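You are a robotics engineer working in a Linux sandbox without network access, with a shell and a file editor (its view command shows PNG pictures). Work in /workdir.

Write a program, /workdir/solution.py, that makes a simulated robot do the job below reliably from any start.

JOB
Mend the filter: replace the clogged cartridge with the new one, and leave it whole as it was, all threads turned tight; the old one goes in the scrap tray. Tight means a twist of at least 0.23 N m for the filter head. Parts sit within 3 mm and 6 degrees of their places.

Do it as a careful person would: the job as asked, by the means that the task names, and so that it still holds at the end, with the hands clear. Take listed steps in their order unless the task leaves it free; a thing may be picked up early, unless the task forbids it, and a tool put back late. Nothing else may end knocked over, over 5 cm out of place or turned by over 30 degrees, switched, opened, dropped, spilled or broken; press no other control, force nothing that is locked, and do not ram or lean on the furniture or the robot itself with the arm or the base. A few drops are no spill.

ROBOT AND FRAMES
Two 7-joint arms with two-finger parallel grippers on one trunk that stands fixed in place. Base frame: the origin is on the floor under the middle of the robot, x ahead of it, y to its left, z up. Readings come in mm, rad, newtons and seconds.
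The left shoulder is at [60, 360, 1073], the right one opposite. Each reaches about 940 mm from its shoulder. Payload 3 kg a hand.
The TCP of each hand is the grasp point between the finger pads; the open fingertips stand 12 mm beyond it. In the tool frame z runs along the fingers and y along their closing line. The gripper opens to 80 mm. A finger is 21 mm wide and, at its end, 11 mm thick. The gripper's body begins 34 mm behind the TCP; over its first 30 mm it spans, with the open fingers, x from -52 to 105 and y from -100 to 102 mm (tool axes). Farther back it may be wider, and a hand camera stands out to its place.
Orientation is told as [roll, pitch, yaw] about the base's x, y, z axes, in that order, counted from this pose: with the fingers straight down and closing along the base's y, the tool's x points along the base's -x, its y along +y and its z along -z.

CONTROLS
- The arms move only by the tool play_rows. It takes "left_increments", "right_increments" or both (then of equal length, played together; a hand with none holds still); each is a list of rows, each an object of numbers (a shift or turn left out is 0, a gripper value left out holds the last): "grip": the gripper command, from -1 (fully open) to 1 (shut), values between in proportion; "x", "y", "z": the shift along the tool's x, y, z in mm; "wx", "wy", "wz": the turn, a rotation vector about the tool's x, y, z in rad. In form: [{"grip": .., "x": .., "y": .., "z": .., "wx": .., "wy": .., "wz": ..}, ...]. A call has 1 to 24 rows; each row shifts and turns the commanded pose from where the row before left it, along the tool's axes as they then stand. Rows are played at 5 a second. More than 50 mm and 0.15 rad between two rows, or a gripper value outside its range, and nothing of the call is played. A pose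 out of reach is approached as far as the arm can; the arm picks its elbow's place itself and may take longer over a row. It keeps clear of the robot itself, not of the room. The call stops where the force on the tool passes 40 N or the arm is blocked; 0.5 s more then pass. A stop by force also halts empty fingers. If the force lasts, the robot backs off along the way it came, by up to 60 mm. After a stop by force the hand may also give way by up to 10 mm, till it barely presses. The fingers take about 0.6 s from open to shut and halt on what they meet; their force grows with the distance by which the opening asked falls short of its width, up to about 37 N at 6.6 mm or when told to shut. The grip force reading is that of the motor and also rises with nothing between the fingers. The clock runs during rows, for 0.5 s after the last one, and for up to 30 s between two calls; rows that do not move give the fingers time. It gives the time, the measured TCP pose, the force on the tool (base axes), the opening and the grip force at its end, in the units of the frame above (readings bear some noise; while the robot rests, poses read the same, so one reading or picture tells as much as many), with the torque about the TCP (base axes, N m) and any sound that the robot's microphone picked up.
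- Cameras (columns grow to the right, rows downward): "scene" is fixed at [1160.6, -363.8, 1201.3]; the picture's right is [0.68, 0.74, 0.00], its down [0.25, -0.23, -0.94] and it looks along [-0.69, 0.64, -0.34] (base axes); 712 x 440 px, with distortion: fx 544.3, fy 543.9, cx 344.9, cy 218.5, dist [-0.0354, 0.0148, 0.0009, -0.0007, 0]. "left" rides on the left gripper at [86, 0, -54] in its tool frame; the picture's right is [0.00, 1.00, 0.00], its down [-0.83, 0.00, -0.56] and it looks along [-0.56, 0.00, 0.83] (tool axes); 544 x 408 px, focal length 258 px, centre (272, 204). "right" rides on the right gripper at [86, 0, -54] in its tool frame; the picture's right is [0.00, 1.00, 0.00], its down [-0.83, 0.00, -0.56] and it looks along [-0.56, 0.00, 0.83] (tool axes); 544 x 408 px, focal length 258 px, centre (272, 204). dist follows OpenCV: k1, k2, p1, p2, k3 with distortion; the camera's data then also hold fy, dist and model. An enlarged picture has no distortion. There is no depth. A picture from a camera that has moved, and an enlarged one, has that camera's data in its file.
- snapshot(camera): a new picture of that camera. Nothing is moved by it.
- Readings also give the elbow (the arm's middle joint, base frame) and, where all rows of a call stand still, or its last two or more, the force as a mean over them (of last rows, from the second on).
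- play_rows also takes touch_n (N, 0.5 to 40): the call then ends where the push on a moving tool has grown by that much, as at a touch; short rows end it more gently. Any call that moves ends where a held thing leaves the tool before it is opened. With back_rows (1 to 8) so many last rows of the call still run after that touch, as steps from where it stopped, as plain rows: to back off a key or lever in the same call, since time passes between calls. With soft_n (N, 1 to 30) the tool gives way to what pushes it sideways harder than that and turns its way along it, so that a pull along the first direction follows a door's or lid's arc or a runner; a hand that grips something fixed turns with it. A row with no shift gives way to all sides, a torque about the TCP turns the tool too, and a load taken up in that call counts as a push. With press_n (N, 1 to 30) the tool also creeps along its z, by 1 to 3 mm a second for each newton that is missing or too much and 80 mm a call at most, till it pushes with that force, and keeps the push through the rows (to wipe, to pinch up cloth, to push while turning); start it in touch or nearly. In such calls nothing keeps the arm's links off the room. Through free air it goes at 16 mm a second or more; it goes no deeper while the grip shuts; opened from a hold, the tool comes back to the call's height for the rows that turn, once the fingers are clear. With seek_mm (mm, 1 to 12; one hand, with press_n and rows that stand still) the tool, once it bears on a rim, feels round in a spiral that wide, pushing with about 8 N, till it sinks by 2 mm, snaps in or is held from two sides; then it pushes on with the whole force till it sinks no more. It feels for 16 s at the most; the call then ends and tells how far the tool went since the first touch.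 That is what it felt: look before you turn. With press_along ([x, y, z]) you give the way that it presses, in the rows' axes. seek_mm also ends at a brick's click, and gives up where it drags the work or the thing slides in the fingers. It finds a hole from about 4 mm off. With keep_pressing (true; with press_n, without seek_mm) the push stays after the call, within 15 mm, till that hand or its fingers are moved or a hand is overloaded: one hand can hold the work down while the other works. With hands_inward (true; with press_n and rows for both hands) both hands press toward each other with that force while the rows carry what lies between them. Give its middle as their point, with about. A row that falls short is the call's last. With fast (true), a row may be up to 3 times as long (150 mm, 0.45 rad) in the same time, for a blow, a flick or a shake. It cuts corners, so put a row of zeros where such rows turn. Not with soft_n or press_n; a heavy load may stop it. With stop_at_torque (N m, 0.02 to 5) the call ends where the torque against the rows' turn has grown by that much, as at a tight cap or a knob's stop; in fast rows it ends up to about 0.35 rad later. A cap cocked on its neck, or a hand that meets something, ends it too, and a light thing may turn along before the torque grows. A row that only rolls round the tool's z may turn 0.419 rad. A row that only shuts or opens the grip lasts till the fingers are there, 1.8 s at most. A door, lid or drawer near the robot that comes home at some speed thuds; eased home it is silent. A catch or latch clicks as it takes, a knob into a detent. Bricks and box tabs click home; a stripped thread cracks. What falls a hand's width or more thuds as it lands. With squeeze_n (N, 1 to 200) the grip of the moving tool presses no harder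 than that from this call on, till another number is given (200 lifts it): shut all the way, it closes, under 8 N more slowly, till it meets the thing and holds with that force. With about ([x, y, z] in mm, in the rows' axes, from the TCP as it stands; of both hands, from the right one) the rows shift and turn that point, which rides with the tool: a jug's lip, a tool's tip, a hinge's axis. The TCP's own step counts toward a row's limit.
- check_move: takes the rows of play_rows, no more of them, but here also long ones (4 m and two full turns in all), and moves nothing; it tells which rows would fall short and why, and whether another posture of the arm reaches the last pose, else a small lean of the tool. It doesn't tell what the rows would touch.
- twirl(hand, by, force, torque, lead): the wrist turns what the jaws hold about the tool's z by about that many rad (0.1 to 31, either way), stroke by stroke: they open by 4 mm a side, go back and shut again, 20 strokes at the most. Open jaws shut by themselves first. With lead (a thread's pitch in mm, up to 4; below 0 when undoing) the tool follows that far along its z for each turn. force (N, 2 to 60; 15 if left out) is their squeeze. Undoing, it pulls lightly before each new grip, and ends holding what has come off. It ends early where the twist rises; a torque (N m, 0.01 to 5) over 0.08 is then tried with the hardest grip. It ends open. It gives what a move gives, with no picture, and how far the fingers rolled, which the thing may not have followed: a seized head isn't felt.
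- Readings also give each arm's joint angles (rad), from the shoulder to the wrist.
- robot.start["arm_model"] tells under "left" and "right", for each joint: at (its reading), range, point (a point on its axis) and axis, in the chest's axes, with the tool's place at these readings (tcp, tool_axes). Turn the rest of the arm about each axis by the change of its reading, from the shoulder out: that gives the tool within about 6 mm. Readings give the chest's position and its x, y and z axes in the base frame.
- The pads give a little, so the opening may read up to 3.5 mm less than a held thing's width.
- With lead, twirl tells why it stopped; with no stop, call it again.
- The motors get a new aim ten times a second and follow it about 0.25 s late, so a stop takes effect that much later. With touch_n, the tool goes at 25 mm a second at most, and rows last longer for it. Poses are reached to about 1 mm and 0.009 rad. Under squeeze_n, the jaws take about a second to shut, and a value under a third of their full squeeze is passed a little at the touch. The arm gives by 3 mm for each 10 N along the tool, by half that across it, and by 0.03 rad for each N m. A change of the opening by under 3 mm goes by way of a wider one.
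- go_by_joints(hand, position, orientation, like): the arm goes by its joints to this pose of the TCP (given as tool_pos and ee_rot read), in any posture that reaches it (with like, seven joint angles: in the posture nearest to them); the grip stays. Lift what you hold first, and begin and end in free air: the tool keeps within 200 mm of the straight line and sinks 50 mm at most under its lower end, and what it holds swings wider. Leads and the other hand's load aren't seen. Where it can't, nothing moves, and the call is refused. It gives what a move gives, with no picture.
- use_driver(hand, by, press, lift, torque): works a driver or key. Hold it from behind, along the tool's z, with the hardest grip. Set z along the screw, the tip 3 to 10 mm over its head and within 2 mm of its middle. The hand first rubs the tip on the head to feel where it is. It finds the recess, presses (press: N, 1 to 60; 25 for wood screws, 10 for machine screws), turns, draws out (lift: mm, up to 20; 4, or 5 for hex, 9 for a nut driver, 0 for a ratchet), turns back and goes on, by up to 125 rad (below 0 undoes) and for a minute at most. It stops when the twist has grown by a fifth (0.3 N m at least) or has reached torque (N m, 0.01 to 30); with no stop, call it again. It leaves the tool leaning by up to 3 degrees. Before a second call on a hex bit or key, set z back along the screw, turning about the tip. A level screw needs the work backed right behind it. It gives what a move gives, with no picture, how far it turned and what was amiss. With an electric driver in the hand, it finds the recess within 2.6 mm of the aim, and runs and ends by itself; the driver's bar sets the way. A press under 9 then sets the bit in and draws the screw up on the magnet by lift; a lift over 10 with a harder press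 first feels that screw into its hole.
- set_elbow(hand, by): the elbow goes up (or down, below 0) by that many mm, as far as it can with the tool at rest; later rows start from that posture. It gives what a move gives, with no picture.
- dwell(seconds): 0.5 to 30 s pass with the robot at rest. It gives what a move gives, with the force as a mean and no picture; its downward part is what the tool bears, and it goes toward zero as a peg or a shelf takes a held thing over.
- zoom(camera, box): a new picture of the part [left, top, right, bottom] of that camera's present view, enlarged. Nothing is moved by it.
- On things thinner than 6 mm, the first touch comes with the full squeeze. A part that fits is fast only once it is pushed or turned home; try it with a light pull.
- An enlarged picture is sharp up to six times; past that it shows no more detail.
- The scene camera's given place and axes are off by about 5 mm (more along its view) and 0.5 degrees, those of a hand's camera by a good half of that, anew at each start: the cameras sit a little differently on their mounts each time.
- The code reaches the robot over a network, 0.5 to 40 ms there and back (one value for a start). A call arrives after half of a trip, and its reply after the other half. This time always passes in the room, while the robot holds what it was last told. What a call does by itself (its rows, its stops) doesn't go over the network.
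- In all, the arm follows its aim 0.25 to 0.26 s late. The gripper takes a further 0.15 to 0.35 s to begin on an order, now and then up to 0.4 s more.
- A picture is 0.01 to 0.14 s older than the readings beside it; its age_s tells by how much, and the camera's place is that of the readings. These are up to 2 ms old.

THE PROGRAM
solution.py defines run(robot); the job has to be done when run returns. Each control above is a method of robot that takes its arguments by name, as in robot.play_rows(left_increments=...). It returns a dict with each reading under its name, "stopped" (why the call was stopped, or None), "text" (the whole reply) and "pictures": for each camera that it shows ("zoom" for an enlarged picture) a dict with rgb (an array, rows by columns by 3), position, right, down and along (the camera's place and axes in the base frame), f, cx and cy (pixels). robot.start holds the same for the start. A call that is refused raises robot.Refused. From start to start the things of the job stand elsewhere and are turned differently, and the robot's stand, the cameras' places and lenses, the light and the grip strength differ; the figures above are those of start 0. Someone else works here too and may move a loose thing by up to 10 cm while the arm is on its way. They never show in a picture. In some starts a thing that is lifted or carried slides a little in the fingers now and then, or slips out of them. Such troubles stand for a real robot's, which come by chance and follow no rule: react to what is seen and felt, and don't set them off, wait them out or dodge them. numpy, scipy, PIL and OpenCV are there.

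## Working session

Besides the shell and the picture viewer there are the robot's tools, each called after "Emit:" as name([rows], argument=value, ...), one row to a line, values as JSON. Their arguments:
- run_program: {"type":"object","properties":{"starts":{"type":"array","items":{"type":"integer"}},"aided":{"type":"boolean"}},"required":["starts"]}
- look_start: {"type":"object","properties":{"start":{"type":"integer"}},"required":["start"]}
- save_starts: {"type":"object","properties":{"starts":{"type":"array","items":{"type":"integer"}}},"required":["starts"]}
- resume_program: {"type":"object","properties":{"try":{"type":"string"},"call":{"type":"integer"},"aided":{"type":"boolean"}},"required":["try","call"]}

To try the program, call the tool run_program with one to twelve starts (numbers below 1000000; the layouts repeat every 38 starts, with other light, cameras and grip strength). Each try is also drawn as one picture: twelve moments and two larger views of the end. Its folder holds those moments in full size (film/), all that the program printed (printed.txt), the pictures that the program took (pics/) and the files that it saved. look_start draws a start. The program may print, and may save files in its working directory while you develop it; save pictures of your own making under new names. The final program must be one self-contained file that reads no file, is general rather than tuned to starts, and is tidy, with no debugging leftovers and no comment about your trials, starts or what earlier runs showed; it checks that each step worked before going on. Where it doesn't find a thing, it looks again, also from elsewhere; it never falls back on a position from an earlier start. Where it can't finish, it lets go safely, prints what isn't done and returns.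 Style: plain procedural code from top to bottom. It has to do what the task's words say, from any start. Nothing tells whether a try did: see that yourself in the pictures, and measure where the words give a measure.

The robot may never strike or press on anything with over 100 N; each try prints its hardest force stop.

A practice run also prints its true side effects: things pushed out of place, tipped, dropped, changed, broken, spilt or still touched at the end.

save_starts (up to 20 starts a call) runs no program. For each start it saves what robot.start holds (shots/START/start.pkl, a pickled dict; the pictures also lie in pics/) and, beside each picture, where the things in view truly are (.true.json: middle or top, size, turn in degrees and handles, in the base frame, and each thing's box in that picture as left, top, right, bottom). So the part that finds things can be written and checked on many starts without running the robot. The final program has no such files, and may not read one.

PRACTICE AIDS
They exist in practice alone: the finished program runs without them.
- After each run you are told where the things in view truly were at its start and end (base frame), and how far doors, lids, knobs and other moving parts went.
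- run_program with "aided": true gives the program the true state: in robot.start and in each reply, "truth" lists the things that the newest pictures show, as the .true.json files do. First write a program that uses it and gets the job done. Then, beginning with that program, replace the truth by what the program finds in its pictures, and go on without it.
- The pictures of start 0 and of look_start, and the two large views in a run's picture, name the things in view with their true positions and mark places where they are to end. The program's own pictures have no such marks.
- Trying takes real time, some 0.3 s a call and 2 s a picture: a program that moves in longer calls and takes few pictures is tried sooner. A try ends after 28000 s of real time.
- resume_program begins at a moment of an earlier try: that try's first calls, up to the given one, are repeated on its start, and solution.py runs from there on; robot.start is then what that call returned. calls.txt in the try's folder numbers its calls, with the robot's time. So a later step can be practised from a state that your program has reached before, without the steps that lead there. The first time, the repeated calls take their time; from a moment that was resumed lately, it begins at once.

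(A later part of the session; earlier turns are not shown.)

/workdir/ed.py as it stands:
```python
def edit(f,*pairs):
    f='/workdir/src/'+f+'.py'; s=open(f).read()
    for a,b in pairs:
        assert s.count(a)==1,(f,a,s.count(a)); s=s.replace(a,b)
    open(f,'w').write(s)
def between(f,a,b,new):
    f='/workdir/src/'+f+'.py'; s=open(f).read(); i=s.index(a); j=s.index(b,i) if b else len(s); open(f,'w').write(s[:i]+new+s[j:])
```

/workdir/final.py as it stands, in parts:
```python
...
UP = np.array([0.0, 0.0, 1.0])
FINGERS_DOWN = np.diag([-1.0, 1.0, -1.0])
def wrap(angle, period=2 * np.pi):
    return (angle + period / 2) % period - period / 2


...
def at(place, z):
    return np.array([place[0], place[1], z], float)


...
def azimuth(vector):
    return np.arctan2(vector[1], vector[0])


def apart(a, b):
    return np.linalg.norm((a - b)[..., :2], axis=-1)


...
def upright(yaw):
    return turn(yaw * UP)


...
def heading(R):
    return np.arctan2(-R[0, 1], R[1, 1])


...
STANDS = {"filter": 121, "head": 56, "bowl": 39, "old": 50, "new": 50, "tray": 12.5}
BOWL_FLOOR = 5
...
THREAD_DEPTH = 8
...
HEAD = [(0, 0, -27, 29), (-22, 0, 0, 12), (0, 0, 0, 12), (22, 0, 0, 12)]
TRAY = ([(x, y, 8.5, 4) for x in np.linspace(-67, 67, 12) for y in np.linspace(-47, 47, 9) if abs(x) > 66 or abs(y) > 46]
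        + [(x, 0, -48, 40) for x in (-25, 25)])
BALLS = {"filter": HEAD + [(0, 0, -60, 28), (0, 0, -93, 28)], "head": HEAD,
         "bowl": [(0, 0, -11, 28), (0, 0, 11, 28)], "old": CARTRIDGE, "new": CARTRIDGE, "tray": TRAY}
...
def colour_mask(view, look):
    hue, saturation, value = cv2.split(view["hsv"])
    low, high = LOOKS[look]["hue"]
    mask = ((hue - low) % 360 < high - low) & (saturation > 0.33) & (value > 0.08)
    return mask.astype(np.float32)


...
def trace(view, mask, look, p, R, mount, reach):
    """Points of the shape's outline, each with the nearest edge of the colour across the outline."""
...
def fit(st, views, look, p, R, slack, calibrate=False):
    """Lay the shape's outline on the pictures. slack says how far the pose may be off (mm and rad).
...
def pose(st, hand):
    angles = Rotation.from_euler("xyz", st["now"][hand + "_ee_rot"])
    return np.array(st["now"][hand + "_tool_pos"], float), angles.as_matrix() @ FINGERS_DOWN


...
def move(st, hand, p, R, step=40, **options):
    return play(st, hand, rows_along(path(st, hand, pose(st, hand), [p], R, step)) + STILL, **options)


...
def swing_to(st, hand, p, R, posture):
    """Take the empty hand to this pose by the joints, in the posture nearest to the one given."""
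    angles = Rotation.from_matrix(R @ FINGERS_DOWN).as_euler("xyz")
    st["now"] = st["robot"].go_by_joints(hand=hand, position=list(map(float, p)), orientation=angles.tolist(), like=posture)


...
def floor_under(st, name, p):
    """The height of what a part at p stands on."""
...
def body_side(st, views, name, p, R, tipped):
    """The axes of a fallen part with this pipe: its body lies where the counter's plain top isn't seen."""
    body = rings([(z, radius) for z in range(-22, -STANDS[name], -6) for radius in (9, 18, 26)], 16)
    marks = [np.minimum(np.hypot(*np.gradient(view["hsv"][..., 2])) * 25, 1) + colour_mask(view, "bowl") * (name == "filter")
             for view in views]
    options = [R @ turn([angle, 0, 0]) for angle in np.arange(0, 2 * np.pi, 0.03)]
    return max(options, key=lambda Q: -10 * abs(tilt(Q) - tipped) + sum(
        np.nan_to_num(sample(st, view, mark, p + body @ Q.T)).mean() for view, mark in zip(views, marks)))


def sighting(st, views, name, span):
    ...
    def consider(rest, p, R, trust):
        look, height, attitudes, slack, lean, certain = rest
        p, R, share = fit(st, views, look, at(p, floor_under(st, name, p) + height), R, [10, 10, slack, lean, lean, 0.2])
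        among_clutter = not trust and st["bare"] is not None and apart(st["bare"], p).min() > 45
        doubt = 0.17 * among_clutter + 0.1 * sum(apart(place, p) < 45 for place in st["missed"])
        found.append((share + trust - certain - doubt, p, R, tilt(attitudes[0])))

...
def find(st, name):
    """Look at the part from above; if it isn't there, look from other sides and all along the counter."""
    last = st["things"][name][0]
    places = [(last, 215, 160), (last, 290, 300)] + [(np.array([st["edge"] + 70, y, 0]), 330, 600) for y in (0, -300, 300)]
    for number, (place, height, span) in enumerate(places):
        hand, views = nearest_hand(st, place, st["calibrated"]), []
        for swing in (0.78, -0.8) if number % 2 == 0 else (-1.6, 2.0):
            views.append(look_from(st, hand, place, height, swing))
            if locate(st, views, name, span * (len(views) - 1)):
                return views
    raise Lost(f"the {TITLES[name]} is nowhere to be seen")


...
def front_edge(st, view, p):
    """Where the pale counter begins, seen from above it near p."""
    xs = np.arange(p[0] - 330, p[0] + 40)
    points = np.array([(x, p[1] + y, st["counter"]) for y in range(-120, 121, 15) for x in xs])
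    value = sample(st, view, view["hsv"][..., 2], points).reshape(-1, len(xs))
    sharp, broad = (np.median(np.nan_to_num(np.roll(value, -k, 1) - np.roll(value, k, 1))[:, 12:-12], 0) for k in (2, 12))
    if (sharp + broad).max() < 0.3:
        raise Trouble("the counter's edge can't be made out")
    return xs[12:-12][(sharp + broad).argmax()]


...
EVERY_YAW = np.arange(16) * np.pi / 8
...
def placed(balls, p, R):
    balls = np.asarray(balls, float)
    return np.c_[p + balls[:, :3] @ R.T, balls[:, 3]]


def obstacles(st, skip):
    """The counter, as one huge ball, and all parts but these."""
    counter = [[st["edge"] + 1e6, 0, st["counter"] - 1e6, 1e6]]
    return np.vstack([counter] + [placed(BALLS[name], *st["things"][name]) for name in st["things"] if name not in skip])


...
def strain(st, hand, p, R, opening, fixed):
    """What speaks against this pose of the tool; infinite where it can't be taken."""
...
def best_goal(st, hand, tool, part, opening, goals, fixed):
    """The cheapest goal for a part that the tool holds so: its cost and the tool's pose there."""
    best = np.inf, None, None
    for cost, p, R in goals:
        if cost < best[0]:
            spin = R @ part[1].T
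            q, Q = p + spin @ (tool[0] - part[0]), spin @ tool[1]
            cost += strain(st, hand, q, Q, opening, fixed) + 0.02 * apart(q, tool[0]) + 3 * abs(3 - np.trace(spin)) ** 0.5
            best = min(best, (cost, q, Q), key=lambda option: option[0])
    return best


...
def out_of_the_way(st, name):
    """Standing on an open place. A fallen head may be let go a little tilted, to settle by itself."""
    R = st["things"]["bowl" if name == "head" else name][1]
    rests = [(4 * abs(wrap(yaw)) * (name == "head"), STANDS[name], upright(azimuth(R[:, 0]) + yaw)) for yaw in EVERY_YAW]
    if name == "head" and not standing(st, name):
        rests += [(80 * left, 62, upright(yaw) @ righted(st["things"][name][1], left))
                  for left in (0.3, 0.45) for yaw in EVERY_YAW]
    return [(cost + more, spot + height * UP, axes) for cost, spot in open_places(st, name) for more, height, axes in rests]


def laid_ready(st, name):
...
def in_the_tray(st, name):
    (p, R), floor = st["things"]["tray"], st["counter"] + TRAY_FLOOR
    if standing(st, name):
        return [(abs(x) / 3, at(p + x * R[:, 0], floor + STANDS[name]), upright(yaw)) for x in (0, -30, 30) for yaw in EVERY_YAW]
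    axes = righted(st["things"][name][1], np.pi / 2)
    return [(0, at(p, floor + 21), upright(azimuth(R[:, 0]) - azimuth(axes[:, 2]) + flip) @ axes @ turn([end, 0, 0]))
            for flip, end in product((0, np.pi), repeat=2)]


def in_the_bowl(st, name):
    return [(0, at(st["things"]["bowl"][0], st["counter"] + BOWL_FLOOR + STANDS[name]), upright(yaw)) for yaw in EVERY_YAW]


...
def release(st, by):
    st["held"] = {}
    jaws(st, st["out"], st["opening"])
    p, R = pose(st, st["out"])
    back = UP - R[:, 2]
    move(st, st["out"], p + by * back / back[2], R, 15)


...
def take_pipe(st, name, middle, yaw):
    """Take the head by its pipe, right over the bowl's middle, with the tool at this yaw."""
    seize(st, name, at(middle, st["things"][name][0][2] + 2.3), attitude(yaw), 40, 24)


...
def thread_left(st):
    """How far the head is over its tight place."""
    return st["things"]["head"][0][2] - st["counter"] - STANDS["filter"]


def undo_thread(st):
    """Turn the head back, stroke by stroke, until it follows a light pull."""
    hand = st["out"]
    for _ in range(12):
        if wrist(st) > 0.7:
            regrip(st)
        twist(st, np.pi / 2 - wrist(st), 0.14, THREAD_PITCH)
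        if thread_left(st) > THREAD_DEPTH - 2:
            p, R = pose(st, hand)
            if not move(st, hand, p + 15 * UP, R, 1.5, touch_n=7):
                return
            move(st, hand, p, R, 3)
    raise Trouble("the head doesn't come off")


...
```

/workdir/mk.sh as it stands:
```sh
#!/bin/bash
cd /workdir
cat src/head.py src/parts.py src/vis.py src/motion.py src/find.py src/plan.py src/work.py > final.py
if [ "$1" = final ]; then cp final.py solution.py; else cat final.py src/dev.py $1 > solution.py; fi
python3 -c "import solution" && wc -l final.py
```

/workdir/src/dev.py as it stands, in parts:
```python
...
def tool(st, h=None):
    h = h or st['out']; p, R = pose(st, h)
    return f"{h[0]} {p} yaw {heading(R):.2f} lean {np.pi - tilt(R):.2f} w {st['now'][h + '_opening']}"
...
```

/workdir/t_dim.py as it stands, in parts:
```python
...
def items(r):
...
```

```bash
cd /workdir && cp -r src src_bak4 && python3 - <<'E'
from ed import *
edit('work', ('''def undo_thread(st):
    """Turn the head back, stroke by stroke, until it follows a light pull."""
    hand = st["out"]
    for _ in range(13):
        if thread_left(st) > THREAD_DEPTH - 2:
            p, R = pose(st, hand)
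            if not move(st, hand, p + 15 * UP, R, 1.5, touch_n=7):
                return
            move(st, hand, p, R, 3)
''', '''def comes_off(st):
    """Whether the head follows a light pull. If it stays and its pipe slides in the fingers, take it anew."""
    hand, head = st["out"], st["things"]["head"]
    p, R = pose(st, hand)
    if not move(st, hand, p + 15 * UP, R, 1.5, touch_n=7):
        return True
    if pose(st, hand)[0][2] < p[2] + 6:
        move(st, hand, p, R, 3)
    else:
        release(st, 25)
        st["things"]["head"] = head
        take_pipe(st, "head", st["things"]["bowl"][0], heading(R))
    return False


def undo_thread(st):
    """Turn the head back, stroke by stroke, until it comes off."""
    for _ in range(13):
        if thread_left(st) > THREAD_DEPTH - 2 and comes_off(st):
            return
'''))
E
./mk.sh && awk 'length>120{print FILENAME": "FNR": "length}' src/{head,parts,vis,motion,find,plan,work}.py
python3 - <<'E'
import ast,re
s=open('/workdir/final.py').read()
t=ast.parse(s)
names=[]
for n in t.body:
    if isinstance(n,(ast.FunctionDef,ast.ClassDef)): names.append(n.name)
    elif isinstance(n,ast.Assign):
        for x in ast.walk(n.targets[0]):
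            if isinstance(x,ast.Name): names.append(x.id)
    elif isinstance(n,(ast.Import,ast.ImportFrom)):
        names+= [a.asname or a.name for a in n.names]
loads=[x.id for x in ast.walk(t) if isinstance(x,ast.Name) and isinstance(x.ctx,ast.Load)]
print('unused',[n for n in names if n not in loads])
for f in ast.walk(t):
    if isinstance(f,ast.FunctionDef):
        st={x.id for x in ast.walk(f) if isinstance(x,ast.Name) and isinstance(x.ctx,ast.Store)}|{a.arg for a in f.args.args}
        ld={x.id for x in ast.walk(f) if isinstance(x,ast.Name) and isinstance(x.ctx,ast.Load)}
        u=st-ld-{'_'}
        if u: print(f.name,u)
E
```

```text
1427 final.py
src/parts.py: 20: 121
src/motion.py: 120: 124
src/find.py: 41: 125
src/find.py: 59: 121
src/find.py: 108: 123
src/find.py: 186: 122
src/plan.py: 33: 121
src/plan.py: 138: 122
src/plan.py: 271: 121
src/plan.py: 275: 124
src/plan.py: 290: 129
src/plan.py: 297: 123
unused ['run']
on_the_bowl {'name'}
```

```bash
cd /workdir && python3 - <<'E'
from ed import *
edit('parts', ('''TRAY = ([(x, y, 8.5, 4) for x in np.linspace(-67, 67, 12) for y in np.linspace(-47, 47, 9) if abs(x) > 66 or abs(y) > 46]
        + [(x, 0, -48, 40) for x in (-25, 25)])
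''','''TRAY = [(x, y, 8.5, 4) for x in np.linspace(-67, 67, 12) for y in np.linspace(-47, 47, 9)
        if abs(x) > 66 or abs(y) > 46] + [(x, 0, -48, 40) for x in (-25, 25)]
'''))
edit('motion', ('''    angles = Rotation.from_matrix(R @ FINGERS_DOWN).as_euler("xyz")
    st["now"] = st["robot"].go_by_joints(hand=hand, position=list(map(float, p)), orientation=angles.tolist(), like=posture)
''','''    angles = Rotation.from_matrix(R @ FINGERS_DOWN).as_euler("xyz").tolist()
    st["now"] = st["robot"].go_by_joints(hand=hand, position=list(map(float, p)), orientation=angles, like=posture)
'''))
edit('find', ('''    marks = [np.minimum(np.hypot(*np.gradient(view["hsv"][..., 2])) * 25, 1) + colour_mask(view, "bowl") * (name == "filter")
             for view in views]
''','''    marks = [np.minimum(np.hypot(*np.gradient(view["hsv"][..., 2])) * 25, 1)
             + colour_mask(view, "bowl") * (name == "filter") for view in views]
'''), ('''        p, R, share = fit(st, views, look, at(p, floor_under(st, name, p) + height), R, [10, 10, slack, lean, lean, 0.2])
''','''        p = at(p, floor_under(st, name, p) + height)
        p, R, share = fit(st, views, look, p, R, [10, 10, slack, lean, lean, 0.2])
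'''), ('''    places = [(last, 215, 160), (last, 290, 300)] + [(np.array([st["edge"] + 70, y, 0]), 330, 600) for y in (0, -300, 300)]
''','''    places = [(last, 215, 160), (last, 290, 300)]
    places += [(np.array([st["edge"] + 70, y, 0]), 330, 600) for y in (0, -300, 300)]
'''), ('''    sharp, broad = (np.median(np.nan_to_num(np.roll(value, -k, 1) - np.roll(value, k, 1))[:, 12:-12], 0) for k in (2, 12))
''','''    rises = [np.nan_to_num(np.roll(value, -k, 1) - np.roll(value, k, 1))[:, 12:-12] for k in (2, 12)]
    sharp, broad = np.median(rises, 1)
'''))
edit('plan', ('''    return np.vstack([counter] + [placed(BALLS[name], *st["things"][name]) for name in st["things"] if name not in skip])
''','''    return np.vstack([counter] + [placed(BALLS[name], *part) for name, part in st["things"].items() if name not in skip])
'''.replace('''    return np.vstack([counter] + [placed(BALLS[name], *part) for name, part in st["things"].items() if name not in skip])
''','''    parts = [placed(BALLS[name], *st["things"][name]) for name in st["things"] if name not in skip]
    return np.vstack([counter] + parts)
''')), ('''            cost += strain(st, hand, q, Q, opening, fixed) + 0.02 * apart(q, tool[0]) + 3 * abs(3 - np.trace(spin)) ** 0.5
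''','''            cost += strain(st, hand, q, Q, opening, fixed)
            cost += 0.02 * apart(q, tool[0]) + 3 * abs(3 - np.trace(spin)) ** 0.5
'''), ('''    rests = [(4 * abs(wrap(yaw)) * (name == "head"), STANDS[name], upright(azimuth(R[:, 0]) + yaw)) for yaw in EVERY_YAW]
''','''    rests = [(4 * abs(wrap(yaw)) * (name == "head"), STANDS[name], upright(azimuth(R[:, 0]) + yaw))
             for yaw in EVERY_YAW]
'''), ('''    return [(cost + more, spot + height * UP, axes) for cost, spot in open_places(st, name) for more, height, axes in rests]
''','''    return [(cost + more, spot + height * UP, axes)
            for cost, spot in open_places(st, name) for more, height, axes in rests]
'''), ('''        return [(abs(x) / 3, at(p + x * R[:, 0], floor + STANDS[name]), upright(yaw)) for x in (0, -30, 30) for yaw in EVERY_YAW]
''','''        return [(abs(x) / 3, at(p + x * R[:, 0], floor + STANDS[name]), upright(yaw))
                for x in (0, -30, 30) for yaw in EVERY_YAW]
'''), ('''    return [(0, at(st["things"]["bowl"][0], st["counter"] + BOWL_FLOOR + STANDS[name]), upright(yaw)) for yaw in EVERY_YAW]
''','''    p = at(st["things"]["bowl"][0], st["counter"] + BOWL_FLOOR + STANDS[name])
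    return [(0, p, upright(yaw)) for yaw in EVERY_YAW]
'''))
E
./mk.sh && awk 'length>120{print FILENAME": "FNR": "length}' final.py
```

```text
1436 final.py
```

Emit:
run_program(starts=[114,115,116,117,118,119,120,121,122,123,124,125], aided=true)

```text
start 114: the program ran to its end; ended at 689 s after 343 calls; force stops 0; side effects: none; picture: runs/034_start114/film.png
truly, at the start (base frame, mm): filter bowl middle [656.0, 282.0, 819.0], turned -55.0 degrees; new cartridge middle [811.0, 323.0, 830.0], turned -14.0 degrees; filter head middle [656.0, 282.0, 879.0], turned -55.0 degrees; tray top [710.0, -15.0, 784.0], turned 0.0 degrees; scrap tray middle [710.0, -15.0, 792.0], turned 0.0 degrees
truly, at the end (base frame, mm): filter bowl middle [656.0, 283.0, 819.0], turned -56.0 degrees; filter head middle [656.0, 283.0, 879.0], turned -55.0 degrees; clogged cartridge middle [709.0, -16.0, 834.0], turned -67.0 degrees; tray top [710.0, -15.0, 784.0], turned 0.0 degrees
truly, parts that move: right upper drawer slides from 0 (shut) to 410 (open) mm: 0 at the start, 0 to 0 on the way, 0 at the end; counter cupboard door turns from 0 (shut) to 105 (open) degrees: 0 at the start, 0 to 0 on the way, 0 at the end

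start 115: the program ran to its end; ended at 696 s after 370 calls; force stops 0; side effects: none; picture: runs/034_start115/film.png
truly, at the start (base frame, mm): filter bowl middle [769.0, 91.0, 819.0], turned -71.0 degrees; new cartridge middle [858.0, 28.0, 830.0], turned -85.0 degrees; filter head middle [769.0, 91.0, 879.0], turned -71.0 degrees; tray top [782.0, -110.0, 784.0], turned 111.0 degrees
truly, at the end (base frame, mm): filter bowl middle [770.0, 91.0, 819.0], turned -70.0 degrees; filter head middle [770.0, 91.0, 879.0], turned -70.0 degrees; clogged cartridge middle [787.0, -112.0, 834.0], turned -67.0 degrees; tray top [782.0, -110.0, 784.0], turned 111.0 degrees
truly, parts that move: right upper drawer slides from 0 (shut) to 410 (open) mm: 0 at the start, 0 to 0 on the way, 0 at the end; counter cupboard door turns from 0 (shut) to 105 (open) degrees: 0 at the start, 0 to 0 on the way, 0 at the end

start 116: the program ran to its end; ended at 774 s after 422 calls; force stops 0; side effects: none; picture: runs/034_start116/film.png
truly, at the start (base frame, mm): filter bowl middle [600.0, -10.0, 819.0], turned -34.0 degrees; new cartridge middle [725.0, -96.0, 830.0], turned -124.0 degrees; filter head middle [600.0, -10.0, 879.0], turned -34.0 degrees; tray top [610.0, -215.0, 784.0], turned 0.0 degrees; scrap tray middle [610.0, -215.0, 792.0], turned 0.0 degrees; lid middle [830.0, 250.0, 828.0], turned -90.0 degrees; body butter jar middle [830.0, 250.0, 805.0], turned -90.0 degrees; hairbrush middle [910.0, 129.0, 800.0], turned 172.0 degrees
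truly, at the end (base frame, mm): filter bowl middle [599.0, -10.0, 819.0], turned 146.0 degrees; new cartridge middle [599.0, -11.0, 835.0], turned 37.0 degrees; filter head middle [599.0, -10.0, 879.0], turned 146.0 degrees; clogged cartridge middle [608.0, -215.0, 834.0], turned -46.0 degrees; tray top [610.0, -215.0, 784.0], turned 0.0 degrees; scrap tray middle [610.0, -215.0, 792.0], turned 0.0 degrees
truly, parts that move: right upper drawer slides from 0 (shut) to 410 (open) mm: 0 at the start, 0 to 0 on the way, 0 at the end; counter cupboard door turns from 0 (shut) to 105 (open) degrees: 0 at the start, 0 to 0 on the way, 0 at the end
Trouble: a part slipped out of the fingers
Trouble: a part slipped out of the fingers

start 117: the program ran to its end; ended at 682 s after 355 calls; force stops 0; side effects: none; picture: runs/034_start117/film.png
truly, at the start (base frame, mm): filter bowl middle [686.0, 142.0, 819.0], turned -95.0 degrees; new cartridge middle [692.0, 42.0, 830.0], turned -28.0 degrees; filter head middle [686.0, 142.0, 879.0], turned -95.0 degrees; tray top [685.0, -90.0, 784.0], turned -2.0 degrees; scrap tray middle [685.0, -90.0, 792.0], turned -2.0 degrees
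truly, at the end (base frame, mm): filter bowl middle [686.0, 142.0, 819.0], turned -94.0 degrees; filter head middle [686.0, 142.0, 879.0], turned -96.0 degrees; clogged cartridge middle [682.0, -89.0, 834.0], turned -90.0 degrees; tray top [685.0, -90.0, 784.0], turned -3.0 degrees
truly, parts that move: right upper drawer slides from 0 (shut) to 410 (open) mm: 0 at the start, 0 to 0 on the way, 0 at the end; counter cupboard door turns from 0 (shut) to 105 (open) degrees: 0 at the start, 0 to 0 on the way, 0 at the end

start 118: the program ran to its end; ended at 732 s after 382 calls; force stops 0; side effects: none; picture: runs/034_start118/film.png
truly, at the start (base frame, mm): filter bowl middle [726.0, 118.0, 819.0], turned -128.0 degrees; new cartridge middle [577.0, 282.0, 830.0], turned -142.0 degrees; filter head middle [726.0, 118.0, 879.0], turned -128.0 degrees; tray top [554.0, 86.0, 784.0], turned 108.0 degrees; lid middle [830.0, 400.0, 828.0], turned -90.0 degrees; body butter jar middle [830.0, 400.0, 805.0], turned -90.0 degrees; scrap tray middle [554.0, 86.0, 792.0], turned 108.0 degrees; right upper drawer middle [664.0, 450.0, 633.0], slid to 0.0 (shut 0.0, open 410.0)
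truly, at the end (base frame, mm): filter bowl middle [726.0, 119.0, 819.0], turned -129.0 degrees; filter head middle [726.0, 119.0, 879.0], turned -128.0 degrees; clogged cartridge middle [552.0, 84.0, 834.0], turned -134.0 degrees; tray top [554.0, 86.0, 784.0], turned 108.0 degrees
truly, parts that move: right upper drawer slides from 0 (shut) to 410 (open) mm: 0 at the start, 0 to 0 on the way, 0 at the end; counter cupboard door turns from 0 (shut) to 105 (open) degrees: 0 at the start, 0 to 0 on the way, 0 at the end

start 119: the program ran to its end; ended at 1043 s after 517 calls; force stops 2, the hardest at 40 N; side effects: none; picture: runs/034_start119/film.png
truly, at the start (base frame, mm): filter bowl middle [729.0, 134.0, 819.0], turned -74.0 degrees; new cartridge middle [851.0, 203.0, 830.0], turned -51.0 degrees; filter head middle [729.0, 134.0, 879.0], turned -74.0 degrees; tray top [760.0, -65.0, 784.0], turned 0.0 degrees; scrap tray middle [760.0, -65.0, 792.0], turned 0.0 degrees
truly, at the end (base frame, mm): filter bowl middle [731.0, 135.0, 819.0], turned -73.0 degrees; new cartridge middle [731.0, 136.0, 835.0], turned -51.0 degrees; filter head middle [731.0, 135.0, 879.0], turned -74.0 degrees; clogged cartridge middle [759.0, -76.0, 834.0], turned -67.0 degrees; tray top [760.0, -77.0, 784.0], turned 3.0 degrees
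truly, parts that move: counter cupboard door turns from 0 (shut) to 105 (open) degrees: 0 at the start, 0 to 0 on the way, 0 at the end; right upper drawer slides from 0 (shut) to 410 (open) mm: 0 at the start, 0 to 0 on the way, 0 at the end
Trouble: a part slipped out of the fingers
Trouble: the filter head is nowhere to be seen
Trouble: stopped in row 1 (right hand): the force on the tool passed its limit at 40 N (the readings are from after the stop); the commanded pose is now the measured one
Trouble: a part slipped out of the fingers

start 120: the program ran to its end; ended at 770 s after 416 calls; force stops 0; side effects: none; picture: runs/034_start120/film.png
truly, at the start (base frame, mm): filter bowl middle [598.0, 243.0, 819.0], turned -131.0 degrees; new cartridge middle [686.0, 254.0, 830.0], turned 106.0 degrees; filter head middle [598.0, 243.0, 879.0], turned -131.0 degrees; tray top [643.0, 61.0, 784.0], turned 106.0 degrees; scrap tray middle [643.0, 61.0, 792.0], turned 106.0 degrees
truly, at the end (base frame, mm): filter bowl middle [598.0, 244.0, 819.0], turned -133.0 degrees; new cartridge middle [598.0, 244.0, 835.0], turned 102.0 degrees; filter head middle [598.0, 244.0, 879.0], turned -131.0 degrees; clogged cartridge middle [642.0, 59.0, 834.0], turned -128.0 degrees; tray top [643.0, 61.0, 784.0], turned 106.0 degrees
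truly, parts that move: right upper drawer slides from 0 (shut) to 410 (open) mm: 0 at the start, 0 to 0 on the way, 0 at the end; counter cupboard door turns from 0 (shut) to 105 (open) degrees: 0 at the start, 0 to 0 on the way, 0 at the end
Trouble: the filter head isn't where it was

start 121: the program ran to its end; ended at 678 s after 343 calls; force stops 0; side effects: none; picture: runs/034_start121/film.png
truly, at the start (base frame, mm): filter bowl middle [749.0, 219.0, 819.0], turned -117.0 degrees; new cartridge middle [704.0, 111.0, 830.0], turned -28.0 degrees; filter head middle [749.0, 219.0, 879.0], turned -117.0 degrees; tray top [760.0, -65.0, 784.0], turned 0.0 degrees; scrap tray middle [760.0, -65.0, 792.0], turned 0.0 degrees
truly, at the end (base frame, mm): filter bowl middle [751.0, 219.0, 819.0], turned -114.0 degrees; filter head middle [751.0, 219.0, 879.0], turned -117.0 degrees; clogged cartridge middle [759.0, -66.0, 834.0], turned -111.0 degrees; tray top [760.0, -65.0, 784.0], turned 0.0 degrees
truly, parts that move: right upper drawer slides from 0 (shut) to 410 (open) mm: 0 at the start, 0 to 0 on the way, 0 at the end; counter cupboard door turns from 0 (shut) to 105 (open) degrees: 0 at the start, 0 to 0 on the way, 0 at the end

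start 122: the program ran to its end; ended at 686 s after 355 calls; force stops 0; side effects: none; picture: runs/034_start122/film.png
truly, at the start (base frame, mm): filter bowl middle [608.0, 208.0, 819.0], turned -125.0 degrees; new cartridge middle [609.0, 49.0, 830.0], turned 85.0 degrees; filter head middle [608.0, 208.0, 879.0], turned -125.0 degrees; tray top [660.0, -65.0, 784.0], turned 0.0 degrees; scrap tray middle [660.0, -65.0, 792.0], turned 0.0 degrees; lid middle [880.0, 400.0, 828.0], turned -90.0 degrees
truly, at the end (base frame, mm): filter bowl middle [609.0, 206.0, 819.0], turned -126.0 degrees; filter head middle [609.0, 206.0, 879.0], turned -125.0 degrees; clogged cartridge middle [659.0, -66.0, 834.0], turned -179.0 degrees; tray top [660.0, -65.0, 784.0], turned 0.0 degrees
truly, parts that move: right upper drawer slides from 0 (shut) to 410 (open) mm: 0 at the start, 0 to 0 on the way, 0 at the end; counter cupboard door turns from 0 (shut) to 105 (open) degrees: 0 at the start, 0 to 0 on the way, 0 at the end

start 123: the program ran to its end; ended at 753 s after 392 calls; force stops 0; side effects: none; picture: runs/034_start123/film.png
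truly, at the start (base frame, mm): filter bowl middle [755.0, 152.0, 819.0], turned -156.0 degrees; new cartridge middle [903.0, 124.0, 830.0], turned -109.0 degrees; filter head middle [755.0, 152.0, 879.0], turned -156.0 degrees; tray top [760.0, -115.0, 784.0], turned 0.0 degrees; scrap tray middle [760.0, -115.0, 792.0], turned 0.0 degrees
truly, at the end (base frame, mm): filter bowl middle [755.0, 152.0, 819.0], turned -156.0 degrees; filter head middle [755.0, 152.0, 879.0], turned -156.0 degrees; clogged cartridge middle [758.0, -117.0, 834.0], turned -157.0 degrees; tray top [760.0, -115.0, 784.0], turned 0.0 degrees
truly, parts that move: right upper drawer slides from 0 (shut) to 410 (open) mm: 0 at the start, 0 to 0 on the way, 0 at the end; counter cupboard door turns from 0 (shut) to 105 (open) degrees: 0 at the start, 0 to 0 on the way, 0 at the end

start 124: the program ran to its end; ended at 690 s after 350 calls; force stops 0; side effects: none; picture: runs/034_start124/film.png
truly, at the start (base frame, mm): filter bowl middle [725.0, 3.0, 819.0], turned -137.0 degrees; new cartridge middle [867.0, 11.0, 830.0], turned 103.0 degrees; filter head middle [725.0, 3.0, 879.0], turned -137.0 degrees; tray top [760.0, -215.0, 784.0], turned 0.0 degrees; scrap tray middle [760.0, -215.0, 792.0], turned 0.0 degrees
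truly, at the end (base frame, mm): filter bowl middle [725.0, 3.0, 819.0], turned -136.0 degrees; filter head middle [725.0, 3.0, 879.0], turned -137.0 degrees; clogged cartridge middle [758.0, -216.0, 834.0], turned -135.0 degrees; tray top [760.0, -215.0, 784.0], turned 0.0 degrees
truly, parts that move: right upper drawer slides from 0 (shut) to 410 (open) mm: 0 at the start, 0 to 0 on the way, 0 at the end; counter cupboard door turns from 0 (shut) to 105 (open) degrees: 0 at the start, 0 to 0 on the way, 0 at the end

start 125: the program ran to its end; ended at 683 s after 348 calls; force stops 0; side effects: none; picture: runs/034_start125/film.png
truly, at the start (base frame, mm): filter bowl middle [844.0, 235.0, 819.0], turned -53.0 degrees; new cartridge middle [907.0, 47.0, 830.0], turned 56.0 degrees; filter head middle [844.0, 235.0, 879.0], turned -53.0 degrees; tray top [759.0, 67.0, 784.0], turned -178.0 degrees; scrap tray middle [759.0, 67.0, 792.0], turned -178.0 degrees
truly, at the end (base frame, mm): filter bowl middle [845.0, 234.0, 819.0], turned -53.0 degrees; filter head middle [845.0, 234.0, 879.0], turned -53.0 degrees; clogged cartridge middle [758.0, 66.0, 834.0], turned -44.0 degrees; tray top [759.0, 67.0, 784.0], turned -178.0 degrees
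truly, parts that move: right upper drawer slides from 0 (shut) to 410 (open) mm: 0 at the start, 0 to 0 on the way, 0 at the end; counter cupboard door turns from 0 (shut) to 105 (open) degrees: 0 at the start, 0 to 0 on the way, 0 at the end
```

```bash
cd /workdir && cut -c1-210 runs/034_start116/out.txt | head -90
```

```text
   0.0  survey 
   0.0   first_sight counter 752.5 tray [ 650. -200.  765.] err [ 40.  15. -27.] dyaw -45.0 tilt 0/0 <<<< | filter [604.8 -16.1 873.5] err [  4.8  -6.1 -27.5] dyaw 34.0 tilt 0/0 <<<< | new [724.8 -89.9 802.5] e
  44.9   calibrate right counter 779.8 mount [ 0.4 -0.5  0.5] [0.1 0.1 0. ] [599.9  -9.7 900.8] err [-0.1  0.3 -0.2] dyaw -0.4 tilt 0/0 [0.81, 0.81] [7s]
  48.6   front_edge 482.86901833846844 
  50.0   front_edge 483.86901833846844 
  53.8   locate #[5] new [724.7 -96.2 829.8] err [-0.3 -0.2 -0.2] tilt 0/0 [1.0] 
  55.8   locate #[6] tray [ 609.3 -215.1  792.3] err [-0.7 -0.1  0.3] dyaw -0.0 tilt 0/0 [0.77] 
  58.7  survey bare 3074 ends (np.float64(-399.1364281281083), np.float64(638.3158112007687)) scene [-1.   0.8 -5.8] 
  58.7  shift filter at_the_edge
  64.7   locate #[8] filter [599.9  -9.7 900.8] err [-0.1  0.3 -0.2] dyaw -0.4 tilt 0/0 [0.88] 
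  73.9   seize filter r [600.9  -9.3 904.9] yaw -0.60 lean 0.00 w 24.0 dz 1.8 
  73.9   route to [531.3 -40.3 903.1] n 7 z [17, 17, 17] 
  77.2   slide #11 filter [530.3 -40.5 916.1] err [-0.8  0.5  1.1] dyaw -0.5 tilt 0/0 True True [-1.   0.2  0.6] [ 0.1 -0.1  0.2] 
  80.5   release r [531.7 -40.7 904.9] yaw -0.60 lean 0.00 w 24.0 ['filter [531.2 -40.4 902.6]']
  84.6   locate #[12] filter [531.6 -39.1 900.8] err [-0.4  0.9 -0.2] dyaw -0.6 tilt 0/0 [0.85] 
  99.2  calibrate left counter 779.8 mount [ 0.2 -1.2 -6.8] [ 0.1 -0.  -0. ] [531.4 -39.6 900.8] err [-0.6  0.4 -0.2] dyaw -0.9 tilt 0/0 [0.87, 0.87] [6s]
  99.2  clamp filter
 125.3   locate #[16] filter [532.2 -40.4 900.8] err [ 0.2 -0.4 -0.2] dyaw -0.9 tilt 0/0 [0.86] 
 140.2   locate #[18] filter [532.2 -41.3 900.8] err [ 0.2 -1.3 -0.2] dyaw -0.2 tilt 0/0 [0.85] 
 149.4  clamp l [528.4 -40.3 823.5] yaw -0.00 lean 1.43 w 55.1 elbows 415 
 149.4  undo_thread 
 251.5  undo_thread r [532.3 -40.2 928. ] yaw 2.94 lean 0.01 w 24.3 turned 23 
 257.3  route to [604.1  40.  838.1] n 12 z [119, 119, 92, 17] 
 264.8  slide #20 head [603.3  39.1 852.5] err [ 0.3  0.1 -0.5] dyaw -0.3 tilt 0/0 True True [0.3 0.2 0.1] [ 0.1 -0.3 -0. ] 
 268.2  release r [604.   40.7 838.1] yaw -2.96 lean 0.00 w 24.3 ['head [603.8  40.7 835.8]']
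 272.5  locate #[21] head [604.   40.  835.8] err [-0.  -1.  -0.2] dyaw 0.1 tilt 0/0 [0.86] 
 272.5  shift old in_the_tray
 294.4   locate #[22] old [531.7 -40.4 834.8] err [-1.3 -0.4 -0.2] tilt 0/0 [1.0] 
 306.0   seize old r [532.  -40.3 873.2] yaw 0.39 lean 0.00 w 40.5 dz -0.6 
 306.0   route to [ 609.5 -214.9  872.2] n 19 z [98, 98, 12, 12, 46, 46, 46] 
 311.4   !! shift Trouble('a part slipped out of the fingers')
 311.4  AT r [534.1 -40.2 971.8] yaw 0.39 lean 0.00 w 0.0 #25 bowl [531.0, -42.0, 819.0] y-34.0 t0 | new [725.0, -96.0, 830.0] y-124.0 t0 | head [604.0, 41.0, 814.0] y11.0 t0 | tray [610.0, -215.0, 792.0] y0.0 
 311.4  let_go 
 315.3  look_over 
 321.2   locate #[27] head [602.3  41.3 835.8] err [-1.7  0.3 -0.2] dyaw -0.7 tilt 0/0 [0.95] 
 326.9   locate #[28] tray [ 608.2 -214.9  792.3] err [-1.8  0.1  0.3] dyaw -0.2 tilt 0/0 [0.98] 
 329.0   locate #[29] new [724.5 -96.  829.8] err [-0.5 -0.  -0.2] tilt 0/0 [1.0] 
 331.3   locate #[30] bowl [529.8 -41.8 818.8] err [-1.2  0.2 -0.2] tilt 0/0 [0.42] 
 332.7   locate #[31] old [529.5 -42.7 834.8] err [-1.5 -0.7 -0.2] tilt 0/0 [1.0] 
 332.7  shift old in_the_tray
 341.2   locate #[32] old [529.7 -42.3 834.8] err [-1.3 -0.3 -0.2] tilt 0/0 [1.0] 
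 351.7   seize old r [529.7 -41.6 873.9] yaw 0.39 lean 0.00 w 40.6 dz 0.1 
 351.7   route to [ 608.4 -214.9  872.9] n 19 z [98, 98, 12, 12, 46, 46, 46] 
 362.9   slide #35 old [ 608.9 -215.9  879.2] err [-1.1  0.1  0.2] tilt 0/0 True True [ 0.9 -0.   0.1] [0.7 0.9 0.2] 
 362.9   locate #[35] tray [ 607.6 -215.1  792.3] err [-2.4 -0.1  0.3] dyaw -0.2 tilt 0/0 [0.79] 
 368.4   release r [ 607.1 -214.5  872.8] yaw 0.20 lean 0.00 w 40.6 ['old [ 606.8 -214.5  833.7]']
 372.1   locate #[36] old [ 607.2 -214.6  833.8] err [-0.8  0.4 -0.2] tilt 0/0 [1.0] 
 372.1  shift new in_the_bowl
 379.5   locate #[37] new [724.3 -96.3 829.8] err [-0.7 -0.3 -0.2] tilt 0/0 [1.0] 
 390.1   seize new r [724.4 -96.  868.6] yaw 0.39 lean 0.01 w 40.3 dz -0.2 
 390.1   route to [530.1 -41.8 873.6] n 16 z [11, 11, 11, 12, 97, 97] 
 398.5   slide #40 new [530.5 -41.3 932. ] err [-0.5 -0.3 -0. ] tilt 0/0 True True [ 0.6  0.1 -0.4] [-0.2  0.5 -0.1] 
 398.5   locate #[40] bowl [530.  -41.8 818.8] err [-1.   0.2 -0.2] tilt 0/0 [0.5] 
 408.0   release r [531.  -41.7 873.7] yaw 0.39 lean 0.01 w 40.3 ['new [530.8 -41.7 834.9]']
 411.9   locate #[41] new [530.6 -41.7 834.8] err [-0.4  0.3 -0.2] tilt 0/0 [1.0] 
 411.9   locate #[41] bowl [529.7 -41.9 818.8] err [-1.3  0.1 -0.2] tilt 0/0 [0.52] 
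 411.9  shift head on_the_bowl
 418.7   locate #[42] head [602.7  40.5 835.8] err [-1.4 -0.5 -0.2] dyaw 0.4 tilt 0/0 [0.87] 
 429.1   seize head r [602.5  40.3 838.2] yaw 0.20 lean 0.00 w 23.9 dz 0.1 
 429.1   route to [529.5 -41.8 911.1] n 13 z [-55, -47, 19, 46, 46] 
 435.5   slide #45 head [530.1 -42.5 954.6] err [-1.   0.5  0.6] dyaw -0.2 tilt 0/0 True True [-1.2 -0.3  1.1] [ 0.  -1.  -0.2] 
 435.5   locate #[45] bowl [530.9 -41.7 818.8] err [-0.1  0.3 -0.2] tilt 0/0 [0.43] 
 441.8   release r [530.8 -42.6 913.4] yaw -0.66 lean 0.00 w 23.9 ['head [531.  -42.7 911.1]']
 446.0   locate #[46] head [531.  -42.  908.6] err [-1.   0.9 -0.4] dyaw -0.0 tilt 0/0 [0.88] 
 446.0  clamp head
 460.2   locate #[47] head [532.1 -43.7 909.4] err [ 0.  -0.6  0.4] dyaw -0.1 tilt 0/0 [0.9] 
 469.5   locate #[49] head [531.7 -44.3 907.8] err [-0.2 -0.4 -1.2] dyaw 0.0 tilt 0/0 [0.85] 
 479.1  clamp l [529.6 -43.7 823.9] yaw 0.00 lean 1.43 w 55.2 elbows 412 
 479.1  tighten_thread turned -4.1 z 908.7
 496.0   seek r [533.7 -43.4 911.1] yaw 2.51 lean 0.01 w 23.9 turned -1.9
 621.9   STOP stopped in row 3 (right hand): the torque grew by the amount asked; the commanded pose is now the measured one
 621.9   twist -1.60 True T -0.21 turned 14.4 z 901.2 
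 637.6   nip_up True T 0.41 turned -2.1 
 637.6  tighten_thread True elbows 397 torque 0.41 z 901.1 turned -2.1 
 637.6  release r [531.2 -43.7 903.4] yaw 2.51 lean 0.00 w 24.0 ['head [529.6 -42.6 901.1]']
 648.0  shift filter back_home
 661.7   locate #[50] filter [531.6 -43.5 900.8] err [-0.4  0.4 -0.2] dyaw -0.5 tilt 0/0 [0.87] 
 674.2   seize filter r [531.3 -43.7 903.6] yaw -0.62 lean 0.00 w 23.9 dz 0.5 
 674.2   route to [599.8  -9.7 903.1] n 7 z [16, 16, 16] 
 677.3   !! shift Trouble('a part slipped out of the fingers')
 677.3  AT r [602.1  -7.1 926.5] yaw -0.60 lean 0.01 w 0.0 #53 bowl [593.0, -9.0, 825.0] y-40.0 t53 | new [603.0, 1.0, 834.0] y-116.0 t53 | head [628.0, 24.0, 861.0] y-40.0 t53 | tray [610.0, -215.0, 792.0] y0.
 677.3  let_go 
 682.1  look_over 
 684.5   locate #[55] tray [ 608.1 -215.1  792.3] err [-1.9 -0.1  0.3] dyaw -0.3 tilt 0/0 [0.97] 
 685.7   locate #[56] old [ 606.9 -214.6  833.8] err [-1.1  0.4 -0.2] tilt 0/0 [0.99] 
 688.0   locate #[57] filter NOT FOUND [0.12] 
 691.4   locate #[57, 58] filter [635.4  50.4 807.9] err [-1.2 -1.4 -0.9] dyaw -0.2 tilt 90/90 [0.06, 0.16, 0.19, 0.23, 0.2, 0.11, 0.09, 0.63, 0.62, 0.37, 0.63, 0.4, 0.44, 0.45, 0.08, 0.05] [3s]
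 691.4  shift filter out_of_the_way
 704.1   locate #[59] filter [635.9  52.2 808.3] err [-0.7  0.5 -0.9] dyaw -1.1 tilt 90/90 [0.84] 
 714.0   seize filter r [607.1  33.1 812.8] yaw 0.56 lean 0.50 w 57.7 dz 0.2 
```

```bash
cd /workdir && cut -c1-260 runs/034_start119/out.txt | sed -n '18,110p'
```

```text
 107.0  clamp filter
 132.5   locate #[17] filter [683.3  78.7 900.9] err [ 0.3  0.7 -0.1] dyaw -1.3 tilt 0/0 [0.71] 
 145.5   locate #[19] filter [683.5  79.7 900.9] err [ 0.5  0.7 -0.1] dyaw -1.0 tilt 0/0 [0.72] 
 154.8  clamp r [680.   78.9 823.8] yaw 0.00 lean 1.43 w 55.0 elbows 471 
 154.8  undo_thread 
 273.4  undo_thread l [684.3  78.9 928.4] yaw 0.36 lean 0.00 w 23.6 turned 95 
 279.8  route to [736.1 170.2 838.2] n 15 z [119, 119, 92, 16, 16] 
 284.0  AT l [756.5  82.7 940.1] yaw 0.35 lean 0.01 w 0.0 #21 bowl [683.0, 79.0, 819.0] y-75.0 t0 | new [851.0, 203.0, 830.0] y-51.0 t0 | head [738.0, 10.0, 809.0] y64.0 t107 | tray [760.0, -77.0, 792.0] y3.0 t0 | old [682.0, 79.0, 835.0] y-74.0 t0
 284.0  let_go 
 290.4  look_over 
 302.3   locate #[23] head NOT FOUND [0.18] 
 305.9   locate #[23, 24] head NOT FOUND [0.13, 0.17, 0.24, 0.19, 0.11, 0.13, 0.1, 0.07, 0.09, 0.22, 0.07, 0.1, 0.12, 0.54, 0.1, 0.53, 0.36, 0.17, 0.43, 0.15, 0.18, 0.11] [5s]
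 312.8   locate #[25] head NOT FOUND [0.13] 
 319.8   locate #[25, 26] head NOT FOUND [0.07, 0.24, 0.17, 0.19, 0.22, 0.4, 0.39, 0.19, 0.18, 0.19, 0.12, 0.2, 0.21, 0.5, 0.46, 0.46, 0.32, 0.33, 0.22, 0.28, 0.24, 0.48] [8s]
 330.9   locate #[27] head NOT FOUND [0.0] 
 334.4   locate #[27, 28] head NOT FOUND [0.0, 0.27, 0.25, 0.12, 0.17, 0.23, 0.24, 0.19, 0.29, 0.27, 0.18, 0.29, 0.17, 0.4, 0.4, 0.4, 0.15, 0.18, 0.25, 0.63, 0.2, 0.36] [21s]
 363.6   locate #[29] head NOT FOUND [0.0] 
 370.4   locate #[29, 30] head NOT FOUND [0.0, 0.2, 0.05, 0.03, 0.18, 0.17, 0.16, 0.22, 0.11, 0.06, 0.08, 0.07, 0.09, 0.15, 0.15, 0.2, 0.18, 0.15, 0.15, 0.32, 0.32, 0.27] [20s]
 395.6   locate #[31] head NOT FOUND [0.0] 
 399.1   locate #[31, 32] head NOT FOUND [0.0, 0.25, 0.3, 0.23, 0.3, 0.18, 0.29, 0.15, 0.13, 0.16, 0.25, 0.16, 0.13, 0.36, 0.34, 0.39, 0.38, 0.34, 0.22, 0.23, 0.28, 0.21] [21s]
 399.1   !! look_over Lost('the filter head is nowhere to be seen')
 399.1  let_go 
 423.1  look_over 
 426.0   locate #[33] head NOT FOUND [0.15] 
 429.6   locate #[33, 34] head [758.4  -6.1 792.1] err [ 36.3 -20.8  -2.4] dyaw 9.7 tilt 131/107 <<<< [0.1, 0.21, 0.21, 0.18, 0.14, 0.14, 0.11, 0.08, 0.11, 0.2, 0.1, 0.1, 0.07, 0.56, 0.15, 0.1, 0.24, 0.17, 0.33, 0.12, 0.12, 0.08] [4s]
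 440.9   locate #[35] tray [759.3 -77.4 792.4] err [-0.7 -0.4  0.4] dyaw -0.3 tilt 0/0 [0.93] 
 448.0   locate #[36] new [851.  203.5 829.9] err [-0.   0.5 -0.1] tilt 0/0 [1.0] 
 450.1   locate #[37] bowl [683.1  79.7 818.9] err [ 0.1  0.7 -0.1] tilt 0/0 [0.38] 
 451.5   locate #[38] old [682.2  79.7 834.9] err [ 0.2  0.7 -0.1] tilt 0/0 [1.0] 
 451.5  shift head out_of_the_way
 467.1   locate #[39] head [749.7   3.9 792.2] err [-1.9  3.6 -2.4] dyaw -9.3 tilt 131/107 <<<< [0.44, 0.65, 0.65, 0.65, 0.01, 0.2, 0.21] 
 467.1   choose_way head NONE 
 477.7   locate #[41] head [748.6   4.7 791.6] err [-2.7  4.4 -2.8] dyaw -9.8 tilt 132/107 <<<< [0.65] 
 492.0   seize head r [725.6  21.5 821.3] yaw 2.51 lean 0.25 w 57.8 dz 0.9 
 492.0   route to [ 793.7 -194.6  821.6] n 21 z [39, 40, 40, 40, 40, 39, 39] 
 500.0   slide #44 head [ 766.2 -191.3  808.2] err [ 6.4 -0.8 -2.2] dyaw -7.7 tilt 132/108 <<<< False True [ 3.  -0.7  3.5] [-4.2  0.2  2.4] 
 503.4   release r [ 794.5 -193.5  822.1] yaw -0.16 lean 0.25 w 57.6 ['head [ 766.5 -188.8  792.4]']
 507.2   locate #[45] head [ 744.1 -174.3  793.4] err [-0.9  0.4  1.9] dyaw 0.4 tilt 131/131 [0.0, 0.92, 0.89, 0.92, 0.25, 0.4, 0.39] 
 507.2  shift head out_of_the_way
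 524.3   locate #[46] head [ 743.9 -175.1  792.1] err [-1.2 -0.5  0.5] dyaw 0.3 tilt 131/131 [0.75] 
 536.4   seize head r [ 765.3 -181.3  816.2] yaw 2.88 lean 0.94 w 57.5 dz 0.4 
 536.4   route to [ 681.8 -179.5  814. ] n 40 z [41, 39, 35, 31, 16, 20, 19, 14, 17, 20, 21, 21, 21, 21] 
 547.9   slide #49 head [ 698.  -192.5  862.7] err [ 2.3 -0.3  1. ] dyaw -1.6 tilt 27/29 True True [-1.6  0.2  3.4] [0.1 0.4 0.7] SLID
 553.8   release r [ 679.3 -178.4  817.5] yaw -0.64 lean 0.90 w 57.5 ['head [ 696.2 -190.6  844.6]']
 554.9   !! shift Trouble('stopped in row 1 (right hand): the force on the tool passed its limit at 40 N (the readings are from after the stop); the commanded pose is now the measured one')
 554.9  AT r [ 679.3 -178.5  817.3] yaw -0.64 lean 0.90 w 79.7 #50 bowl [683.0, 79.0, 819.0] y-75.0 t0 | new [851.0, 203.0, 830.0] y-51.0 t0 | head [670.0, -173.0, 814.0] y46.0 t0 | tray [760.0, -77.0, 792.0] y3.0 t0 | old [682.0, 79.0, 835.0] y-74.0 t0
 554.9  let_go 
 559.8  look_over 
 563.3   locate #[52] head NOT FOUND [0.0] 
 566.7   locate #[52, 53] head [ 669.  -173.2  835.9] err [-1.  -0.2 -0.1] dyaw -0.6 tilt 0/0 [0.0, 0.74, 0.74, 0.74, 0.41, 0.47, 0.09, 0.1, 0.14, 0.1, 0.04, 0.09, 0.11, 0.18, 0.08, 0.21, 0.19, 0.19, 0.14, 0.33, 0.36, 0.01] 
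 572.4   locate #[54] tray [758.8 -77.6 792.4] err [-1.2 -0.6  0.4] dyaw -0.1 tilt 0/0 [1.0] 
 579.3   locate #[55] new [851.2 203.4 829.9] err [ 0.2  0.4 -0.1] tilt 0/0 [1.0] 
 581.5   locate #[56] bowl [683.9  78.8 818.9] err [ 0.9 -0.2 -0.1] tilt 0/0 [0.33] 
 582.9   locate #[57] old [682.3  80.1 834.9] err [ 0.3  1.1 -0.1] tilt 0/0 [0.99] 
 582.9  shift old in_the_tray
 594.7   locate #[58] old [682.2  79.1 834.9] err [ 0.2  0.1 -0.1] tilt 0/0 [0.96] 
 606.1   seize old r [681.7  79.2 874.1] yaw 0.39 lean 0.01 w 40.7 dz 0.2 
 606.1   route to [758.6 -78.  873.1] n 18 z [98, 98, 21, 21, 46, 46] 
 614.3   slide #61 old [738.1 -39.7 957.6] err [-0.9  0.3 -0.4] tilt 0/0 True True [ 0.3 -0.5 -0.2] [0.4 0.7 0.3] 
 614.3   locate #[61] tray [758.4 -77.6 792.4] err [-1.6 -0.6  0.4] dyaw 0.0 tilt 0/0 [0.69] 
 614.3   route to [758.1 -78.  873.1] n 5 z [46, 46] 
 618.3   slide #62 old [758.6 -78.6 879.7] err [-0.4  0.4 -0.3] tilt 0/0 True True [0.5 0.1 0.1] [0.2 0.7 0.3] 
 618.3   locate #[62] tray [758.5 -77.8 792.4] err [-1.5 -0.8  0.4] dyaw -0.0 tilt 0/0 [0.74] 
 623.8   release r [758.6 -76.4 873.2] yaw 0.52 lean 0.01 w 40.7 ['old [758.9 -76.  834. ]']
 628.0   locate #[63] old [759.  -76.2 833.9] err [ 0.  -0.2 -0.1] tilt 0/0 [1.0] 
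 628.0  shift new in_the_bowl
 639.3   locate #[64] new [851.5 203.7 829.9] err [ 0.5  0.7 -0.1] tilt 0/0 [0.99] 
 649.5   seize new l [850.6 204.5 867.7] yaw -0.40 lean 0.25 w 40.7 dz -1.2 
 649.5   route to [682.9  79.3 872.7] n 18 z [12, 12, 12, 12, 97, 97] 
 657.4   slide #67 new [683.2  78.9 931.3] err [ 0.2 -0.1 -0.7] tilt 0/1 True True [ 0.1 -0.1 -0. ] [ 0.3  1.7 -0. ] 
 657.4   locate #[67] bowl [682.   80.5 818.9] err [-1.   1.5 -0.1] tilt 0/0 [0.59] 
 670.2   release l [682.5  80.4 872.7] yaw -0.40 lean 0.25 w 40.7 ['new [683.5  79.9 834.9]']
 674.3   locate #[68] new [683.1  80.4 834.9] err [ 0.1  0.4 -0.1] tilt 0/0 [0.96] 
 674.3   locate #[68] bowl [682.4  80.6 818.9] err [-0.6  1.6 -0.1] tilt 0/0 [0.48] 
 674.3  shift head on_the_bowl
 687.0   locate #[69] head [ 670.4 -173.9  835.9] err [ 0.4 -0.9 -0.1] dyaw -1.1 tilt 0/0 [0.87] 
 696.7   seize head r [ 669.7 -174.3  838.1] yaw 2.35 lean 0.00 w 67.9 dz 0.2 
 696.7   route to [682.6  80.6 911.1] n 34 z [-48, -48, -55, -32, 46, 46, 46, 46, -23, 19, 46, 46] 
 701.3   !! shift Trouble('a part slipped out of the fingers')
 701.3  AT r [ 757.  -184.4  859.6] yaw 1.87 lean 0.00 w 11.2 #72 bowl [683.0, 79.0, 819.0] y-75.0 t0 | new [683.0, 80.0, 835.0] y-52.0 t0 | head [743.0, -178.0, 814.0] y26.0 t1 | tray [760.0, -77.0, 792.0] y3.0 t0 | old [759.0, -76.0, 834.0] y-67.0 t0
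 701.3  let_go 
 706.6  look_over 
 710.0   locate #[74] head [ 744.4 -177.4  835.9] err [-0.6  0.5 -0.1] dyaw -0.1 tilt 0/0 [0.69] 
 712.3   locate #[75] tray [758.8 -78.  792.4] err [-1.2 -1.   0.4] dyaw -0.0 tilt 0/0 [0.96] 
 719.8   locate #[76] new [683.2  80.1 834.9] err [ 0.2  0.1 -0.1] tilt 0/0 [1.0] 
 721.1   locate #[77] bowl [683.4  79.8 818.9] err [ 0.4  0.8 -0.1] tilt 0/0 [0.4] 
 729.2   locate #[78] old [758.9 -76.1 833.9] err [-0.1 -0.1 -0.1] tilt 0/0 [1.0] 
 729.2  shift head on_the_bowl
 736.6   locate #[79] head [ 745.2 -178.2  835.9] err [ 0.2 -0.2 -0.1] dyaw 0.5 tilt 0/0 [0.83] 
 747.7   seize head r [ 745.2 -179.2  838.6] yaw 2.05 lean 0.00 w 67.4 dz 0.7 
 747.7   route to [682.5  79.6 911.6] n 25 z [-32, 45, 45, 45, 45, 0, 19, 46, 46] 
 757.5   slide #82 head [748.7  58.8 928.9] err [-0.3 -0.2  0.9] dyaw 1.2 tilt 0/0 True True [0.7 0.5 0.1] [0.5 1.9 0. ] 
 757.5   locate #[82] bowl [682.6  88.8 818.9] err [-0.4  9.8 -0.1] tilt 0/0 <<<< [0.28, 0.32, 0.04] 
```

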